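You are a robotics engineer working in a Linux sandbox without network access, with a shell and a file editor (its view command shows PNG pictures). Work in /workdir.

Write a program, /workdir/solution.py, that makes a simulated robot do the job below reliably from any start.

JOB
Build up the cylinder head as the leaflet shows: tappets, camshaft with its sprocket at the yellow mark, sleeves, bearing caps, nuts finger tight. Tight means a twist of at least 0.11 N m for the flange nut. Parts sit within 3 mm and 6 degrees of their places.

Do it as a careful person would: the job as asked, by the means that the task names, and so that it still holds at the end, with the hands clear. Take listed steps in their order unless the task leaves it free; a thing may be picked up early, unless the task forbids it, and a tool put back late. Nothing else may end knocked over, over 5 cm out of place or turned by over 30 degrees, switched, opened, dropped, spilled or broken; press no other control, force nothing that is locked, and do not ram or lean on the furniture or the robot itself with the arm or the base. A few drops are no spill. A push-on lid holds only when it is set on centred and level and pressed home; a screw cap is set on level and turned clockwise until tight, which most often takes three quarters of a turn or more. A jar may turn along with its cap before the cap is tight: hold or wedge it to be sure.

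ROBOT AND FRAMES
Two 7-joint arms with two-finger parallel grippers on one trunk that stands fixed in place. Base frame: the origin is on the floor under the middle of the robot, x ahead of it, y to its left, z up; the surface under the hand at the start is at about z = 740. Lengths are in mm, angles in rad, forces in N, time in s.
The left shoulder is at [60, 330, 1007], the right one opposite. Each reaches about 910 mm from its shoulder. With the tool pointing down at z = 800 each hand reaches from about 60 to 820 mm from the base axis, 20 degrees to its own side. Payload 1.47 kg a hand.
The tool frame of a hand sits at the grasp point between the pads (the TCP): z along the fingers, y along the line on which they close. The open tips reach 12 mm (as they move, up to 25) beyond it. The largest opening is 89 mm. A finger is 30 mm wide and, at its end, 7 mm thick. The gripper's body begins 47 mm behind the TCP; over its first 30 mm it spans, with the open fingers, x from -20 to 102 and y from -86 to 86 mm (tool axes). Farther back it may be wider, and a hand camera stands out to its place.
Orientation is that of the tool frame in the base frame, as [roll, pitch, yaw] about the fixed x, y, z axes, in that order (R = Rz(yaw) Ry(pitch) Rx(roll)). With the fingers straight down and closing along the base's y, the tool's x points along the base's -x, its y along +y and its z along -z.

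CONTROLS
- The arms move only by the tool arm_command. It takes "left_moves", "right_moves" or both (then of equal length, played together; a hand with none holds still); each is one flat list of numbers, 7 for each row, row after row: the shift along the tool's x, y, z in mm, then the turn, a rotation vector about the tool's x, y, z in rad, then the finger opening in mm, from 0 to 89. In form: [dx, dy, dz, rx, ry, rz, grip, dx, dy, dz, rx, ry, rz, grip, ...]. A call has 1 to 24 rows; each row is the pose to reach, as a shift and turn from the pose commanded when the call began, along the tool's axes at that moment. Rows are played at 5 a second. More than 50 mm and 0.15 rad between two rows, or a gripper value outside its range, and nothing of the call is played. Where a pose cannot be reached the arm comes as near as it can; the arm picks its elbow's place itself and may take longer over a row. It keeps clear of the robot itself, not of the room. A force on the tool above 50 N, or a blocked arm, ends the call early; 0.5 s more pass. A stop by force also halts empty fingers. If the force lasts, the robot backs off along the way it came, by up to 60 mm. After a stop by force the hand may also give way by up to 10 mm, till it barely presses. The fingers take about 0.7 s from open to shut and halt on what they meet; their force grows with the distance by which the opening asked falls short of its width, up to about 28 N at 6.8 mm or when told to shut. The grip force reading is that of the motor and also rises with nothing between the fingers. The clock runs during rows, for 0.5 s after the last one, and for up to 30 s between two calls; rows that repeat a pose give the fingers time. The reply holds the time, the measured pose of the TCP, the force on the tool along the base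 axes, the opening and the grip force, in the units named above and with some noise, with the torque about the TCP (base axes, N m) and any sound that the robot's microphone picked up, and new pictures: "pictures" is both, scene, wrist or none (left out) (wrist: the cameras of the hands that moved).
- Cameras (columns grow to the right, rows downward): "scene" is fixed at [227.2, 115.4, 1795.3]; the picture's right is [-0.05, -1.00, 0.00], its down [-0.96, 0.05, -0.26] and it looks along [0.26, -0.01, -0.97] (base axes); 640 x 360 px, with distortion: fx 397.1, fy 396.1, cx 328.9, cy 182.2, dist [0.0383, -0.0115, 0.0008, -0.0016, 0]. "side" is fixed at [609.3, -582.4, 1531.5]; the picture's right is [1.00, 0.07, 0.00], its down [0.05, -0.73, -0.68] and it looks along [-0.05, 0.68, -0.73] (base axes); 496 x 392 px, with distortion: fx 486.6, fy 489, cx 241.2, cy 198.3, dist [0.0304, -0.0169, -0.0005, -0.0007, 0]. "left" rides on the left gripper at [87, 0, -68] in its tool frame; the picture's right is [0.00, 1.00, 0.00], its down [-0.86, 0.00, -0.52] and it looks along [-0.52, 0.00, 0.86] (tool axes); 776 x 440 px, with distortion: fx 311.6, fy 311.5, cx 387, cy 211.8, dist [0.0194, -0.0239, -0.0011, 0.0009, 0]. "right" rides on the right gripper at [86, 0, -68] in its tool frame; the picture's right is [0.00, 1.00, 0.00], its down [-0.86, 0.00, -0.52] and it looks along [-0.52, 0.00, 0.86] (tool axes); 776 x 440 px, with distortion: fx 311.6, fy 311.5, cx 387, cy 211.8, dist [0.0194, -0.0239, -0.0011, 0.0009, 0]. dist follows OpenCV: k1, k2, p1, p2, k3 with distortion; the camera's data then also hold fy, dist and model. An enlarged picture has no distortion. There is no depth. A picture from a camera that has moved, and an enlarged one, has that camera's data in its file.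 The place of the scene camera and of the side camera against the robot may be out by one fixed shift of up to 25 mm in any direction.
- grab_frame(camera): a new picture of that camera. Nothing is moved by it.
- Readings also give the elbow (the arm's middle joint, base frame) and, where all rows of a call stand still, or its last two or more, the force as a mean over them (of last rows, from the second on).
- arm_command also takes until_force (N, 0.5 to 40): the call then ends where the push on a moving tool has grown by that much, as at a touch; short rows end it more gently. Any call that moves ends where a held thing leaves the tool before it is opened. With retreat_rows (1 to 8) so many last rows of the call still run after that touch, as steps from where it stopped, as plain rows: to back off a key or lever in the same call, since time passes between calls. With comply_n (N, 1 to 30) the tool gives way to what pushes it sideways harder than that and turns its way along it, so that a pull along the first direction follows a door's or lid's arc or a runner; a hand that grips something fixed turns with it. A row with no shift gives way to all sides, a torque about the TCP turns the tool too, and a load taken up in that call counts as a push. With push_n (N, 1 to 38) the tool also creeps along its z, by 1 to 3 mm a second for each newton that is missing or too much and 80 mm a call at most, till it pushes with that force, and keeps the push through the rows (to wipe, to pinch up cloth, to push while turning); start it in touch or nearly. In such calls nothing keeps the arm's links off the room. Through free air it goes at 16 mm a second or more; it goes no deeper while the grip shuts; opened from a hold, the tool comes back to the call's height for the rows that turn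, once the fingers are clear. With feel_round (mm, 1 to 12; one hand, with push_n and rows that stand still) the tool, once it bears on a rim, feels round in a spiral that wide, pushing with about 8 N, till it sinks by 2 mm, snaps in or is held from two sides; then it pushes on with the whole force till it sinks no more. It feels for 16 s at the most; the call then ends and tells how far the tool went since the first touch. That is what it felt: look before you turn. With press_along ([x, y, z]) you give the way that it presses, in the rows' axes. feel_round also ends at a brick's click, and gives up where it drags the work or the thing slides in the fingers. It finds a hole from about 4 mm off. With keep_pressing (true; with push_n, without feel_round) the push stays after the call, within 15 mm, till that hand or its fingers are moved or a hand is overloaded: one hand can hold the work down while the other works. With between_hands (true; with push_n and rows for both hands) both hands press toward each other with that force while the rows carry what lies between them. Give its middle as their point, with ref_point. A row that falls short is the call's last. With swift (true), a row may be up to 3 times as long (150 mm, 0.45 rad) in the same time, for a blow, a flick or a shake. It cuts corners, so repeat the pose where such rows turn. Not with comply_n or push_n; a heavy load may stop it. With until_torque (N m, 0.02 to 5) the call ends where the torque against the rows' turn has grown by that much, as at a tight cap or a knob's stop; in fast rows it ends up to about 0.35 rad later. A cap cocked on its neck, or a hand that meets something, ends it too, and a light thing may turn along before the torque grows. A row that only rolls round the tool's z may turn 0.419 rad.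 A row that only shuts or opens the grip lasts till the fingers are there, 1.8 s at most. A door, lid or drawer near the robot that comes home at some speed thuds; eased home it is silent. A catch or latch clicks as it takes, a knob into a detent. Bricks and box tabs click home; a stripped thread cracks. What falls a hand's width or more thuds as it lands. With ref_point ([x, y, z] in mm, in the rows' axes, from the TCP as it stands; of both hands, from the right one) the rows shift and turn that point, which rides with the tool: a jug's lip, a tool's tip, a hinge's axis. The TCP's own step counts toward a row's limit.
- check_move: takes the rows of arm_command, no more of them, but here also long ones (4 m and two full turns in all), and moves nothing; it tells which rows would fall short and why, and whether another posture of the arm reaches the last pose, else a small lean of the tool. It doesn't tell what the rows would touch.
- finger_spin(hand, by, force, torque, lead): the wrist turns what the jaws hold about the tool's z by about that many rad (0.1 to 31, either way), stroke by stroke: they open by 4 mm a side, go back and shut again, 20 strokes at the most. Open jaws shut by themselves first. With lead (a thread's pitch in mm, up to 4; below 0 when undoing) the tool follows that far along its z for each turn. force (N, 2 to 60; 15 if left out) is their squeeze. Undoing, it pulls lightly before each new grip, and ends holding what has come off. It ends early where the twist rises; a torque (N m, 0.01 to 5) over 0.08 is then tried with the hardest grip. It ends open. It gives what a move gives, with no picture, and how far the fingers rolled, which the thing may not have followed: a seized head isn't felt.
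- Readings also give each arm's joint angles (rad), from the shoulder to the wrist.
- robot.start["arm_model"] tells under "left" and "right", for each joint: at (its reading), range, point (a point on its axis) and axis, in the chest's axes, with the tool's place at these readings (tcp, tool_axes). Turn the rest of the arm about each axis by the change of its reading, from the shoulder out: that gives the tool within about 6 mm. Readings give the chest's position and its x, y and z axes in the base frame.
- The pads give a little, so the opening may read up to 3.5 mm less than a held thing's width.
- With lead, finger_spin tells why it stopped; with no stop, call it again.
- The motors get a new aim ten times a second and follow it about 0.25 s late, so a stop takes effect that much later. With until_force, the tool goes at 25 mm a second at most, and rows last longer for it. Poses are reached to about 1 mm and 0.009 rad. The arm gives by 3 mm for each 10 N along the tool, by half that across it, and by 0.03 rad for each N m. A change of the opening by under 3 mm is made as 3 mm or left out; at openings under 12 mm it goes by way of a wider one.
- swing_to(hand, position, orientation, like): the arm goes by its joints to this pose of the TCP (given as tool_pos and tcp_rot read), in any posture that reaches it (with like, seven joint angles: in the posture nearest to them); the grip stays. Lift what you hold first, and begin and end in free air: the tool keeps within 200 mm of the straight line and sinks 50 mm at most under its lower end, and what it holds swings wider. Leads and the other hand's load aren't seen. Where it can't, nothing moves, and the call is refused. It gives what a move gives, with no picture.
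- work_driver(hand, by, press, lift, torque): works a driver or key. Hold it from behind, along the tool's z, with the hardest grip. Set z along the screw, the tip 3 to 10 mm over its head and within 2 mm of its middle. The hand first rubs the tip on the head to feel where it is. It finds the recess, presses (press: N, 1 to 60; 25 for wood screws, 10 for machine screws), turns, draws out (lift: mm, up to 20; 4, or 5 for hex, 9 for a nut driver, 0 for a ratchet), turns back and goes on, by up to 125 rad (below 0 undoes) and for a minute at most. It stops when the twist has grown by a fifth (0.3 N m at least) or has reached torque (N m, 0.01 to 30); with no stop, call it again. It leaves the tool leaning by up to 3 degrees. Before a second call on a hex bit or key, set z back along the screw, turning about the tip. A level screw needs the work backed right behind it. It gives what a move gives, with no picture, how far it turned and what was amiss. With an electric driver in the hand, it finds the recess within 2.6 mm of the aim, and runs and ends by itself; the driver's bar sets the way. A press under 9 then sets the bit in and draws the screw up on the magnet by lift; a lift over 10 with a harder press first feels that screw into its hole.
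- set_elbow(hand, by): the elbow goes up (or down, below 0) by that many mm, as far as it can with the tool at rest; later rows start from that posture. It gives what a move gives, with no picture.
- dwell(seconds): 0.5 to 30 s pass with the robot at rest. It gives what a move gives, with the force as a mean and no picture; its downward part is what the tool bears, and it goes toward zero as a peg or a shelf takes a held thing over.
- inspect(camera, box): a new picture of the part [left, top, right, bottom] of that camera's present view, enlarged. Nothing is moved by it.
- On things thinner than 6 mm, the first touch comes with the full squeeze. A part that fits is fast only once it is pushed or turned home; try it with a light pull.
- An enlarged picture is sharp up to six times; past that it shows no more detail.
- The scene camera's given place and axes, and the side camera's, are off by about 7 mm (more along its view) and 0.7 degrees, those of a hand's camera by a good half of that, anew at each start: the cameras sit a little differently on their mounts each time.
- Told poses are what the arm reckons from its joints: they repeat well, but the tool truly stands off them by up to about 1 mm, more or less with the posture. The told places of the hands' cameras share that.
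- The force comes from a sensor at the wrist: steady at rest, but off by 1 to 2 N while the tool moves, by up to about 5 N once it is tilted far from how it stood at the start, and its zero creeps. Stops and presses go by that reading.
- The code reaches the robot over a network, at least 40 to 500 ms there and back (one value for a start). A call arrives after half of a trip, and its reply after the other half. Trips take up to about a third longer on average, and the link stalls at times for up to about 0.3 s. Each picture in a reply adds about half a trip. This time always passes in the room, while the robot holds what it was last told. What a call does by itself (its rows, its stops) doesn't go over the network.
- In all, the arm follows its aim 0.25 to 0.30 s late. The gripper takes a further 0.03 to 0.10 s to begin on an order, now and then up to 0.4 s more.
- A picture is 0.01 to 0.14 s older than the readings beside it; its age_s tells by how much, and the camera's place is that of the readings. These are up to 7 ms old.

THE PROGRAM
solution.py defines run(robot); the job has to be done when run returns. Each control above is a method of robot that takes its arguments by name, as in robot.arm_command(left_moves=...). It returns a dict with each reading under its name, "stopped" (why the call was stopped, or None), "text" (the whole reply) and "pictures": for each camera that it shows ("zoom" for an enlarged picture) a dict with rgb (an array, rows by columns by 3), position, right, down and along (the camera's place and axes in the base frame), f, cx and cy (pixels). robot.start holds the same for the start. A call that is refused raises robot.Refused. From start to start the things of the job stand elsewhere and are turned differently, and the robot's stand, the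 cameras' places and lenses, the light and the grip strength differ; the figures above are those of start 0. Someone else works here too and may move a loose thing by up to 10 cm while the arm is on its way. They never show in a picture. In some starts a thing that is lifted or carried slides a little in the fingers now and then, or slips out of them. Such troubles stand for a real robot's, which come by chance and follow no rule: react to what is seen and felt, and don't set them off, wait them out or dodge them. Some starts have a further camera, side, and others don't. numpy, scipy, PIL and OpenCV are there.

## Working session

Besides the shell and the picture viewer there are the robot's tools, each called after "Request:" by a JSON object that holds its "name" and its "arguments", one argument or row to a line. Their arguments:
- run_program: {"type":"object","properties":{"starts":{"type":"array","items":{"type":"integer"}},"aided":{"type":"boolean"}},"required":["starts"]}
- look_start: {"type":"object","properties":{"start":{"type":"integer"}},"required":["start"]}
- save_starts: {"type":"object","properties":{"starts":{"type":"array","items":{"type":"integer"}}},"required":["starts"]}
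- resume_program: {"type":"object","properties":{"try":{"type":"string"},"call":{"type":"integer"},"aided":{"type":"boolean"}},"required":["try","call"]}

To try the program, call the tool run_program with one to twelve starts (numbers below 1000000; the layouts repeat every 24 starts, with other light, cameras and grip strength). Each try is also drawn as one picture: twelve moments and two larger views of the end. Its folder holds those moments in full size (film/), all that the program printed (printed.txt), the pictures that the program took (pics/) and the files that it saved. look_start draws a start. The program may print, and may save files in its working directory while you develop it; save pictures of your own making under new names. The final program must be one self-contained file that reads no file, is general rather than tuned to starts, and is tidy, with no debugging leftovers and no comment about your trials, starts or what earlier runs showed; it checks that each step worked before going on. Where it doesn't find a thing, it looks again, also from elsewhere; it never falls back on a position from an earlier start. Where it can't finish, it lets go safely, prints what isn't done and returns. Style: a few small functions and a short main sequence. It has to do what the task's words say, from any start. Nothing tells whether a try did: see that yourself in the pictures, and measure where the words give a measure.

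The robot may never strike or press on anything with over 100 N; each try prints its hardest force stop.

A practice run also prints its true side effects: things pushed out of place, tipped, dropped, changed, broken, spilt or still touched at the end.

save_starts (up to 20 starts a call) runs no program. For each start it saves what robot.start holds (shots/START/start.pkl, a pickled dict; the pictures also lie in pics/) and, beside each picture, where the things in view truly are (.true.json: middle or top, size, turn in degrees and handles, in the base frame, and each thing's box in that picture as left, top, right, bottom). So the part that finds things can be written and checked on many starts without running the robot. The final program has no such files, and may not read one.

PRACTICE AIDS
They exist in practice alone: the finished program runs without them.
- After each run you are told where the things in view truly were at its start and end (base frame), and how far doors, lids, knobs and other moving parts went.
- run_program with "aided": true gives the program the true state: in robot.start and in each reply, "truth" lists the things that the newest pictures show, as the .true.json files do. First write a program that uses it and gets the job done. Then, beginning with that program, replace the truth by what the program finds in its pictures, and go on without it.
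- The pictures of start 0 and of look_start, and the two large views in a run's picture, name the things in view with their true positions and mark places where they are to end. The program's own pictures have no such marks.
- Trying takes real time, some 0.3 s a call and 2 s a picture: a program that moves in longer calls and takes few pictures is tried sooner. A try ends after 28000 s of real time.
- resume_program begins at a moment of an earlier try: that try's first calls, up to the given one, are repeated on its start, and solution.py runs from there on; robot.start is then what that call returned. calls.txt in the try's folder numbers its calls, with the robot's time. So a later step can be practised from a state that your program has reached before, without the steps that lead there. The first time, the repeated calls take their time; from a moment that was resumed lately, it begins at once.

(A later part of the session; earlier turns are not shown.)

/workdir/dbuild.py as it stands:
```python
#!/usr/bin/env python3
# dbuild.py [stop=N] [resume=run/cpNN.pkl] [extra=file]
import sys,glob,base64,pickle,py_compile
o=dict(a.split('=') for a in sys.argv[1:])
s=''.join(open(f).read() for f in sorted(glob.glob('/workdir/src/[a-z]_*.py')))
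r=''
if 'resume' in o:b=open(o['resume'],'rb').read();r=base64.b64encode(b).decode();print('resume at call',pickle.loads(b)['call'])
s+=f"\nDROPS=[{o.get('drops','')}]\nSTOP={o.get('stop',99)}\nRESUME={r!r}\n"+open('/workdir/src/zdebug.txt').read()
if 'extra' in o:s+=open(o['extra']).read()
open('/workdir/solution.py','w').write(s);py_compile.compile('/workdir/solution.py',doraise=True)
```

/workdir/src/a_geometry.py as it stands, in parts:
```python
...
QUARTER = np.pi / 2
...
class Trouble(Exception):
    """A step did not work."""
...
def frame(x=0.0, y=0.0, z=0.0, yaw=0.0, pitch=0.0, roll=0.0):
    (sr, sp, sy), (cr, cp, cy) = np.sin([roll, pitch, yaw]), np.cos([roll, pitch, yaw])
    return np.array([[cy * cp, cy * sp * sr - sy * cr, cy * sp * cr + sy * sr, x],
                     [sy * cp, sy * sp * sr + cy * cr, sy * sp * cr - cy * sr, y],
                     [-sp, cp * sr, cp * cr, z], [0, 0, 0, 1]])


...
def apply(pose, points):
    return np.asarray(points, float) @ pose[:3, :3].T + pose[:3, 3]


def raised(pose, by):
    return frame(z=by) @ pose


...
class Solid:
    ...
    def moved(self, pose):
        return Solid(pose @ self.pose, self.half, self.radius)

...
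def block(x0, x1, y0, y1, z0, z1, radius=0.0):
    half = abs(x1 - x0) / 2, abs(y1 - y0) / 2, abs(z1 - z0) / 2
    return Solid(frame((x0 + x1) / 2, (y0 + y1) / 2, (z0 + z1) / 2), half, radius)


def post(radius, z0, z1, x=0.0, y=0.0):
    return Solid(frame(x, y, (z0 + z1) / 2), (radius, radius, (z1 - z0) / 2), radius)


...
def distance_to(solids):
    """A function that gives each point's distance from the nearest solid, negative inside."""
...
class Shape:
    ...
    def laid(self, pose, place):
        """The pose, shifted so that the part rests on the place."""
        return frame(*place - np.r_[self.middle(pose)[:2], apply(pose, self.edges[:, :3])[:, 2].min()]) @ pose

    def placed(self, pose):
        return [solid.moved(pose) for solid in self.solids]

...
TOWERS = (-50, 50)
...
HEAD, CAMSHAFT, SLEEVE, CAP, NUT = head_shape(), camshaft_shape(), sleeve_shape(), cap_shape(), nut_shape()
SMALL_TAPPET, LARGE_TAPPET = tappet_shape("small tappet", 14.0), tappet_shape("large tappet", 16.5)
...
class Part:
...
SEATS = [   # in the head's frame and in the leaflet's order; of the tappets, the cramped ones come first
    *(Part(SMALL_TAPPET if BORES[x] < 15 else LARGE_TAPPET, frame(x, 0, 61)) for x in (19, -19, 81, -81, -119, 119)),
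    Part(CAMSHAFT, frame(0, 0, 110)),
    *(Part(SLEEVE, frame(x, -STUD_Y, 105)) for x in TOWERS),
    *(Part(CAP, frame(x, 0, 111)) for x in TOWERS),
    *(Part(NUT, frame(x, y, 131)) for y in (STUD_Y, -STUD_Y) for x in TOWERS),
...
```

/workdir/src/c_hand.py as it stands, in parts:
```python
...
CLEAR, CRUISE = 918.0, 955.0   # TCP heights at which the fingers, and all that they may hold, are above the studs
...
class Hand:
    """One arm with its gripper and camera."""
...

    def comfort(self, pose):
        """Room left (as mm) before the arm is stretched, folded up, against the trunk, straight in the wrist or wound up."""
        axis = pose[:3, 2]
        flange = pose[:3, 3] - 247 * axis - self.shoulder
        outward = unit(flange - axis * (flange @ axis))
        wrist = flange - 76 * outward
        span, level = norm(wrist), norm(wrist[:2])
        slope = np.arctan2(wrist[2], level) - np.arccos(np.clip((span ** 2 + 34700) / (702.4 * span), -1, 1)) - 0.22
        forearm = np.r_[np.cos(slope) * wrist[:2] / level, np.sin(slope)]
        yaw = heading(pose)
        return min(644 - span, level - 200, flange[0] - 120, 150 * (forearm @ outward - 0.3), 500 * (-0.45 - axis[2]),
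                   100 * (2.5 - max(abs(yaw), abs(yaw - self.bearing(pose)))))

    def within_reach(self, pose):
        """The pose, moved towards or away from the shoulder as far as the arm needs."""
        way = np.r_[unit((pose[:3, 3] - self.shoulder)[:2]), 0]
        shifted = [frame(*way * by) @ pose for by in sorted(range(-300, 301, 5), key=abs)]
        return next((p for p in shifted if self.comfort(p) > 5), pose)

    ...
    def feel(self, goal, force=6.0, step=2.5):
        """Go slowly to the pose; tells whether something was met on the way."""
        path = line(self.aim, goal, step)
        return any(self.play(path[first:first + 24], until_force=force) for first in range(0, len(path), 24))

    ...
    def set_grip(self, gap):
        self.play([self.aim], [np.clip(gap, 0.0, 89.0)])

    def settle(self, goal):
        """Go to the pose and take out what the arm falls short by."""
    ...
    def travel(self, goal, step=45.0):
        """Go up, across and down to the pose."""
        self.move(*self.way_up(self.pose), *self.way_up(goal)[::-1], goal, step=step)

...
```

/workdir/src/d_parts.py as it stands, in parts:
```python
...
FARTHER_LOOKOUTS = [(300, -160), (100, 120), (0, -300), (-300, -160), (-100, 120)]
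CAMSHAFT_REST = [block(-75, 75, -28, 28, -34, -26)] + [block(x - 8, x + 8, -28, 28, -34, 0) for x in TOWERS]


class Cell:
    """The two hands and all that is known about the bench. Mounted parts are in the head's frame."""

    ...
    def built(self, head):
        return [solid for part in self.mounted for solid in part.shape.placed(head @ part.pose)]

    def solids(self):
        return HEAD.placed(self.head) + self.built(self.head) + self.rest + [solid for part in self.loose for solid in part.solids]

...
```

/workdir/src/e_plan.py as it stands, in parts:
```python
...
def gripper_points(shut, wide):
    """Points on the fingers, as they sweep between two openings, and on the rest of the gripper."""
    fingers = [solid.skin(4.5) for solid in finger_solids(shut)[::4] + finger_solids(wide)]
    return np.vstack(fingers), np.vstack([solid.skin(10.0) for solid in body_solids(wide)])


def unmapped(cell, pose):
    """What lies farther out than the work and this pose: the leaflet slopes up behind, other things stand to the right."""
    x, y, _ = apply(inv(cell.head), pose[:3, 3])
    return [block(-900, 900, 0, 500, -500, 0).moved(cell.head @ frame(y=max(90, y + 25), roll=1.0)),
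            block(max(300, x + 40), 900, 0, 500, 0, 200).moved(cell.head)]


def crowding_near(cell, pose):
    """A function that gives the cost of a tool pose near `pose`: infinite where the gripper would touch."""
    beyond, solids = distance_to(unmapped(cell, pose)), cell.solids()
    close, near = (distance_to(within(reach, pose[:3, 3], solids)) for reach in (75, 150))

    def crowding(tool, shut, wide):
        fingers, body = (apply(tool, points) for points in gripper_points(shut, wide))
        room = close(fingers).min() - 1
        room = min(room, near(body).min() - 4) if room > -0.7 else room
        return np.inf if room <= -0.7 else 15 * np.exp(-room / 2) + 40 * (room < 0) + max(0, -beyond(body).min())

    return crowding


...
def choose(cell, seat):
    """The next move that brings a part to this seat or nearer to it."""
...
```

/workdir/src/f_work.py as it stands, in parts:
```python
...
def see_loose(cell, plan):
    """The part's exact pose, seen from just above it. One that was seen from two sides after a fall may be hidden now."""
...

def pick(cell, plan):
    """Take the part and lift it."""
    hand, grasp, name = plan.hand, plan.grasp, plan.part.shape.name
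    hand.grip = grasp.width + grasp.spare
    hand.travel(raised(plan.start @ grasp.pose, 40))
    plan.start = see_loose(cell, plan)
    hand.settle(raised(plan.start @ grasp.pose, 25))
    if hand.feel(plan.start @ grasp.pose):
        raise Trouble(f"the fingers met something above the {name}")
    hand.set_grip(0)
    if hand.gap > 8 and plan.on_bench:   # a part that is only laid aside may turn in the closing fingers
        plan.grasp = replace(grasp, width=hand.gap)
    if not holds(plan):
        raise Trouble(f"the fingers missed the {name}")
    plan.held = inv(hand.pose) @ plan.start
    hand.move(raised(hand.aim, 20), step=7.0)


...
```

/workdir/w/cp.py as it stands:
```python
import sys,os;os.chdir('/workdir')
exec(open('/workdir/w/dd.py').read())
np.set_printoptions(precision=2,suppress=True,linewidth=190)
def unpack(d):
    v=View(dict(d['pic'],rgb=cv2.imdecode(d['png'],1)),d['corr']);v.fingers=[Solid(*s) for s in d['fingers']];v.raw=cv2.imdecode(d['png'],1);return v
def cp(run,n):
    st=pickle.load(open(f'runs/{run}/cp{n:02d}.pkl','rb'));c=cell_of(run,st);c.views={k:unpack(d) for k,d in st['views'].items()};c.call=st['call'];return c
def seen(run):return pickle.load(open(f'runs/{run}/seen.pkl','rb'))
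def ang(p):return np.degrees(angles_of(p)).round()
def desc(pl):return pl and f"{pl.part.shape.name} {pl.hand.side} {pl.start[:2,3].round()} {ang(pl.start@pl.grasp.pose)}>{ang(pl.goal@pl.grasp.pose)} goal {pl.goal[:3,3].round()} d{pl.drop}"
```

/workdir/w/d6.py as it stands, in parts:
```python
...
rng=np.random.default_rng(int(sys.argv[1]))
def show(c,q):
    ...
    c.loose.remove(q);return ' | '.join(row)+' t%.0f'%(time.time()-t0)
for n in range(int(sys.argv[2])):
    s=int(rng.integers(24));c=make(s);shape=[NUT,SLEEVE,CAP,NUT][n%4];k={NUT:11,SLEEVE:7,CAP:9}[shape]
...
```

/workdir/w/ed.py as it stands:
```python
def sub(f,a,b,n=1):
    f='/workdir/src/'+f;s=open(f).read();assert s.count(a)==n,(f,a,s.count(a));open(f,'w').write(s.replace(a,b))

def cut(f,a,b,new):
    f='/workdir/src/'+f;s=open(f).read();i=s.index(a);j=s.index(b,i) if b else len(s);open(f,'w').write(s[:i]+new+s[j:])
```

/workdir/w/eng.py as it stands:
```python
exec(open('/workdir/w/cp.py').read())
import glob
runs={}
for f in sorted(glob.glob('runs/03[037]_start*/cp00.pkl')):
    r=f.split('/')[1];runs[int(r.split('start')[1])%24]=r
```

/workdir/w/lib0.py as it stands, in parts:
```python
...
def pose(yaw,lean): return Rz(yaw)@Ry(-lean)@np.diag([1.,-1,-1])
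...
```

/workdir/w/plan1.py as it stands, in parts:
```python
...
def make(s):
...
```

```bash
cd /workdir && python3 - <<'E'
exec(open('/workdir/w/ed.py').read())
sub('d_parts.py','''for x in TOWERS]


class Cell:''','''for x in TOWERS]
ENGINE = [block(371, 800, 6, 128, 0, 12), block(380, 800, 12, 115, 0, 112), post(24, 100, 135, 435, 38)]   # bolted on beside the head


class Cell:''')
sub('d_parts.py','''        return HEAD.placed(self.head) + self.built(self.head) + self.rest + [solid for part in self.loose for solid in part.solids]''',
'''        fixed = [solid.moved(self.head) for solid in HEAD.solids + ENGINE]
        return fixed + self.built(self.head) + self.rest + [solid for part in self.loose for solid in part.solids]''')
cut('e_plan.py','def unmapped','def crowding_near','''def outskirts(cell, pose):
    """Where the gripper had better not go: the leaflet, which slopes up behind the work and this pose, and close to the engine."""
    y = apply(inv(cell.head), pose[:3, 3])[1]
    return [block(-900, 900, 0, 500, -500, 0).moved(cell.head @ frame(y=max(90, y + 25), roll=1.0)),
            block(350, 900, -15, 500, 0, 150).moved(cell.head)]


''')
sub('e_plan.py','unmapped(','outskirts(',2)
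cut('f_work.py','def pick(','    hand.set_grip(0)\n    if hand.gap > 8','''def reach_down(plan, height, step):
    if plan.hand.feel(raised(plan.start @ plan.grasp.pose, height), step=step):
        raise Trouble(f"the hand met something above the {plan.part.shape.name}")


def pick(cell, plan):
    """Take the part and lift it."""
    hand, grasp, tool = plan.hand, plan.grasp, plan.start @ plan.grasp.pose
    hand.grip = grasp.width + grasp.spare
    hand.travel(raised(tool, max(45, CLEAR - tool[2, 3])))
    reach_down(plan, 40, 5.0)
    plan.start = see_loose(cell, plan)
    reach_down(plan, 25, 5.0)
    hand.settle(hand.aim)
    reach_down(plan, 0, 2.5)
''')
sub('f_work.py','''f"the fingers missed the {name}"''','''f"the fingers missed the {plan.part.shape.name}"''')
E
cat > w/d7.py <<'E'
exec(open('w/dd.py').read())
exec(open('w/d6.py').read().split("for n in range")[0].split('\n',1)[1])
if len(sys.argv)>3:
    import inspect,textwrap
    src=open('src/c_hand.py').read();a=src.index('    def comfort');b=src.index('    def within_reach')
    exec(textwrap.dedent(src[a:b]).replace('max(abs(yaw), abs','max(abs(yaw) - 0.6, abs'));Hand.comfort=comfort
for n in range(int(sys.argv[2])):
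    s=int(rng.integers(24));c=make(s);shape=[NUT,SLEEVE,SMALL_TAPPET,NUT,LARGE_TAPPET][n%5];k={NUT:11,SLEEVE:7,CAP:9,SMALL_TAPPET:0,LARGE_TAPPET:0}[shape]
    c.mounted=SEATS[:k];c.loose=[p for p in c.loose if p.shape not in [x.shape for x in c.mounted]]
    src=[p for p in c.loose if p.shape is shape][rng.integers(2)];c.loose.remove(src)
    tilt=[frame(roll=1.83) if shape is NUT else frame(pitch=QUARTER),frame(pitch=np.pi),frame()][rng.choice(3,p=[.5,.2,.3])]
    for _ in range(3000):
        x,y=rng.uniform(-170,170),rng.uniform(-110,-60);pt=apply(c.head,[x,y,0]);pose=shape.laid(frame(yaw=rng.random()*7)@tilt,pt)
        if distance_to(c.solids())(apply(pose,shape.edges[:,:3])+[0,0,.6]).min()>.5:break
    print(s,shape.name[:3],(int(x),int(y)),'z%.0f'%pose[2,2],show(c,Part(shape,pose)),flush=True)
E
export OMP_NUM_THREADS=1; (timeout 570 python3 w/d7.py 1 15 > w/a.txt 2>&1 &  timeout 570 python3 w/d7.py 1 15 r > w/b.txt 2>&1; wait); cat w/a.txt; echo; cat w/b.txt
```

```text
11 nut (85, -95) z1 l w13 b2 [  0 -35  34]>[  0 -35  19] s11.0 d3 z1.0 t4
2 sle (76, -82) z1 NONE t30
17 sma (5, -104) z1 l w28 b0 [ 0 -8 10]>[  0  -8 -59] s11.0 d0 z1.0 t2
10 nut (141, -108) z-1 r w18 b3 [  0 -42  92]>[  0  34 -60] s11.0 d12 z-0.2 | r w18 b6 [  0 -55 -60]>[ 0 10  0] s11.0 d6 z0.8 t14
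20 lar (114, -95) z0 l w28E b1 [ 0  2 -3]>[  0   3 -90] s11.0 d0 z0.0 | r w33 b1 [ 0 18  0]>[  0 -49 -80] s11.0 d0 z0.9 t28
16 nut (157, -102) z1 r w13 b1 [ 0  0 73]>[ 0  0 20] s11.0 d3 z1.0 t2
8 sle (54, -97) z0 l w16E b9 [  0 -31  38]>[  0 -12  30] s11.0 d4 z0.0 | r w12 b6 [  0 -56 -59]>[ 0 10 20] s11.0 d6 z-0.9 t29
21 sma (-109, -90) z1 l w28 b1 [0 0 2]>[  0   0 -19] s11.0 d0 z1.0 t0
15 nut (-53, -82) z-0 NONE t19
18 lar (-143, -85) z0 r w28E b1 [ 0 -7 -4]>[  0 -26 -30] s11.0 d0 z0.0 | l w33 b1 [   0  -41 -120]>[ 0 25 19] s11.0 d3 z0.9 t20
6 nut (96, -95) z-1 l w18 b3 [  0 -42  28]>[ 0 34 59] s11.0 d12 z-0.2 | l w18 b6 [  0 -55  59]>[ 0 10  0] s11.0 d6 z0.8 t15
19 sle (158, -89) z0 l w20E b6 [  0 -41  -7]>[  0 -41  12] s5.0 d8 z0.0 | r w12 b6 [  0 -56 138]>[ 0 10 40] s11.0 d6 z-0.9 t31
15 sma (-162, -104) z0 l w28 b6 [-22 -25 -25]>[ 0 40 59] s11.0 d6 z0.9 t1
3 nut (-81, -96) z-1 r w18 b3 [  0 -57 -24]>[ 0 11 59] s11.0 d8 z-0.4 | l w18 b6 [  0 -55  60]>[  0  10 -59] s11.0 d6 z0.8 t15
15 lar (-96, -89) z1 l w33 b1 [0 0 5]>[  0   0 -19] s11.0 d0 z1.0 t4

11 nut (85, -95) z1 l w13 b2 [  0 -35  34]>[   0  -35 -120] s11.0 d3 z1.0 t5
2 sle (76, -82) z1 r w12 b8 [  0  18 151]>[ 0 18 40] s11.0 d6 z1.0 t6
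17 sma (5, -104) z1 l w28 b0 [ 0 -8 10]>[  0  -8 -59] s11.0 d0 z1.0 t2
10 nut (141, -108) z-1 r w18 b3 [  0 -42  92]>[  0  34 -60] s11.0 d12 z-0.2 | r w18 b6 [  0 -55 -60]>[ 0 10  0] s11.0 d6 z0.8 t15
20 lar (114, -95) z0 l w28E b1 [ 0  2 -3]>[  0   3 -90] s11.0 d0 z0.0 | l w33 b1 [ 0 18  0]>[   0  -49 -140] s11.0 d6 z0.9 t29
16 nut (157, -102) z1 r w13 b1 [ 0  0 73]>[ 0  0 20] s11.0 d3 z1.0 t2
8 sle (54, -97) z0 l w16E b9 [  0 -31  38]>[  0 -12  30] s11.0 d4 z0.0 | r w12 b6 [  0 -56 -59]>[ 0 10 20] s11.0 d6 z-0.9 t30
21 sma (-109, -90) z1 l w28 b1 [0 0 2]>[  0   0 -19] s11.0 d0 z1.0 t0
15 nut (-53, -82) z-0 NONE t19
18 lar (-143, -85) z0 r w28E b1 [ 0 -7 -4]>[  0 -26 -30] s11.0 d0 z0.0 | l w33 b1 [   0  -41 -120]>[ 0 25 19] s11.0 d3 z0.9 t17
6 nut (96, -95) z-1 l w18 b3 [  0 -42  28]>[ 0 34 59] s11.0 d12 z-0.2 | l w18 b6 [  0 -55  59]>[ 0 10  0] s11.0 d6 z0.8 t15
19 sle (158, -89) z0 l w20E b6 [  0 -41  -7]>[  0 -41  12] s5.0 d8 z0.0 | r w12 b6 [  0 -56 138]>[ 0 10 40] s11.0 d6 z-0.9 t30
15 sma (-162, -104) z0 l w28 b6 [-22 -25 -25]>[ 0 40 59] s11.0 d6 z0.9 t1
3 nut (-81, -96) z-1 r w18 b3 [  0 -57 -24]>[ 0 11 59] s11.0 d8 z-0.4 | l w18 b6 [  0 -55  60]>[  0  10 -59] s11.0 d6 z0.8 t17
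15 lar (-96, -89) z1 l w33 b1 [0 0 5]>[  0   0 -19] s11.0 d0 z1.0 t4
```

```bash
cd /workdir && cat > w/d8.py <<'E'
exec(open('/workdir/w/eng.py').read())
def search_for(*a):pass
for k in sorted(runs)[int(sys.argv[1])::2]:
    c=cp(runs[k],0);c.mounted=SEATS[:11];c.loose=[p for p in c.loose if p.shape is NUT];row=[]
    for seat in SEATS[11:]:
        for leg in range(3):
            try:pl=choose(c,seat)
            except Trouble:row.append('NONE');break
            tool=pl.start@pl.grasp.pose;pts=np.vstack([apply(tool,p) for p in gripper_points(14,24)])
            room=distance_to([s.moved(c.head) for s in ENGINE])(pts).min()
            row.append(f"{'*'*int(pl.on_bench)}{apply(inv(c.head),pl.part.middle)[:2].astype(int)}{pl.hand.side[0]}{ang(tool)[1:].astype(int)} e{room:.0f}");c.loose.remove(pl.part)
            if not pl.on_bench:break
            c.loose.append(Part(NUT,pl.goal))
        c.mounted=c.mounted+[seat]
    print(k,' | '.join(row),flush=True)
E
export OMP_NUM_THREADS=1; (timeout 570 python3 w/d8.py 0 > w/a.txt 2>&1 &  timeout 570 python3 w/d8.py 1 > w/b.txt 2>&1; wait); cat w/a.txt w/b.txt | sort -n
```

```text
0 [220 -72]l[-15 -20] e103 | [260 -69]l[-20 -27] e61 | [296 -96]l[-20 -25] e50 | [297 -15]r[-8  1] e30
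1 [244  52]r[-20  61] e49 | [308 -59]r[ -15 -106] e48 | [190 -66]r[-25 113] e101 | [197  85]r[-20  68] e92
2 [223  47]r[-20  78] e64 | [275 -42]r[-8 72] e48 | [ 202 -115]r[-15 -98] e138 | [333 -54]r[-15 -82] e26
3 [200  94]r[-15  67] e98 | [284   4]r[  0 -13] e34 | [ 293 -130]r[  0 -18] e54 | [206 -38]r[ 12 -94] e53
4 [206 -98]l[-25 -18] e134 | [250 109]r[-20  -2] e67 | [ 294 -169]r[-20 117] e112 | [317  42]r[-30 -75] e18
5 [241 -48]r[-25  81] e53 | [ 218 -106]r[-15 -72] e104 | [287 -18]r[ -8 -11] e39 | [205  27]r[-20  56] e86
6 [ 202 -171]l[-15 -53] e159 | [206 -78]r[-15  94] e117 | [ 288 -142]r[-15 118] e100 | [207  -2]r[ 12 -86] e44
7 [282 -60]r[-8 51] e56 | [217 -23]r[ 12 -68] e36 | [300  -8]r[  0 100] e26 | [396 -62]r[-15  73] e15
8 [235  31]r[-8 17] e79 | [178 -95]r[-15 109] e145 | [ 167 -140]r[ 0 17] e196 | *[387 -28]r[-35 -78] e7 | [ 116 -179]r[ 0 40] e257
9 [295 -48]r[-35 -82] e54 | [211 -55]r[-25 116] e78 | [307  65]r[-30 -31] e26 | *[197  92]r[-35  54] e62 | [  30 -218]l[  -8 -100] e339
10 [245 -72]r[ -20 -100] e86 | [257  42]r[-8 28] e53 | [299 127]r[-15 -15] e19 | [321 -34]r[ 12 104] e36
11 [  87 -207]l[ -15 -117] e305 | [233 -60]r[-15 -39] e71 | [282 -97]r[-20 -70] e62 | [234 -13]r[-8 20] e83
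12 [ 181 -194]l[-30 -97] e227 | [ 195 -117]r[-20 -65] e139 | [328 -42]r[ -20 -130] e18 | [204  41]r[-30  37] e73
13 [ 269 -188]l[-30   0] e163 | [230 -62]r[-25  80] e68 | [264  14]r[-25 -36] e56 | *[213   8]r[  12 -120] e56 | [ 146 -158]r[-15 -63] e194
15 [ 222 -135]l[-20 -79] e136 | [189 -77]r[-30  69] e117 | [194  79]r[-35  57] e62 | [316 -41]r[-20 -96] e39
16 [200 -77]r[-20 118] e107 | [ 335 -105]r[-8 59] e63 | [211 -35]r[-35  81] e49 | [210  13]r[ 12 -88] e40
17 [202  98]r[ -8 -74] e72 | [204 -39]r[-15 112] e102 | [317   0]r[22 61] e24 | [ 87 102]r[-8 -7] e227
19 [242 -57]r[ -8 -83] e48 | [ 224 -146]r[  0 -30] e111 | [222  -4]r[ 12 -70] e30 | [202  35]r[ 22 -84] e32
20 [ 155 -197]l[  0 -48] e197 | [153 104]r[  0 -71] e114 | [ 74 111]l[-15   9] e238 | [275 -97]r[ 12 -20] e36
21 [ 264 -206]l[-25 -33] e170 | [231 -51]r[-30  59] e82 | [296  11]r[-20 -13] e31 | NONE
22 [283 -62]r[-35 -77] e69 | [238 -57]r[-30  83] e48 | [213  42]r[-30  66] e54 | NONE
23 [199 -95]r[-15  92] e132 | [306 -71]r[ -8 -83] e48 | [ 247 -141]r[0 7] e127 | [216 -16]r[ 12 -96] e38
```

```bash
cd /workdir; rm -rf bak/src_042; cp -r src bak/src_042; ./dbuild.py; python3 -m pyflakes solution.py 2>/dev/null | head; df -h . | tail -1
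```

```text
/dev/vda        252G  5.8G   76G   8% /
```

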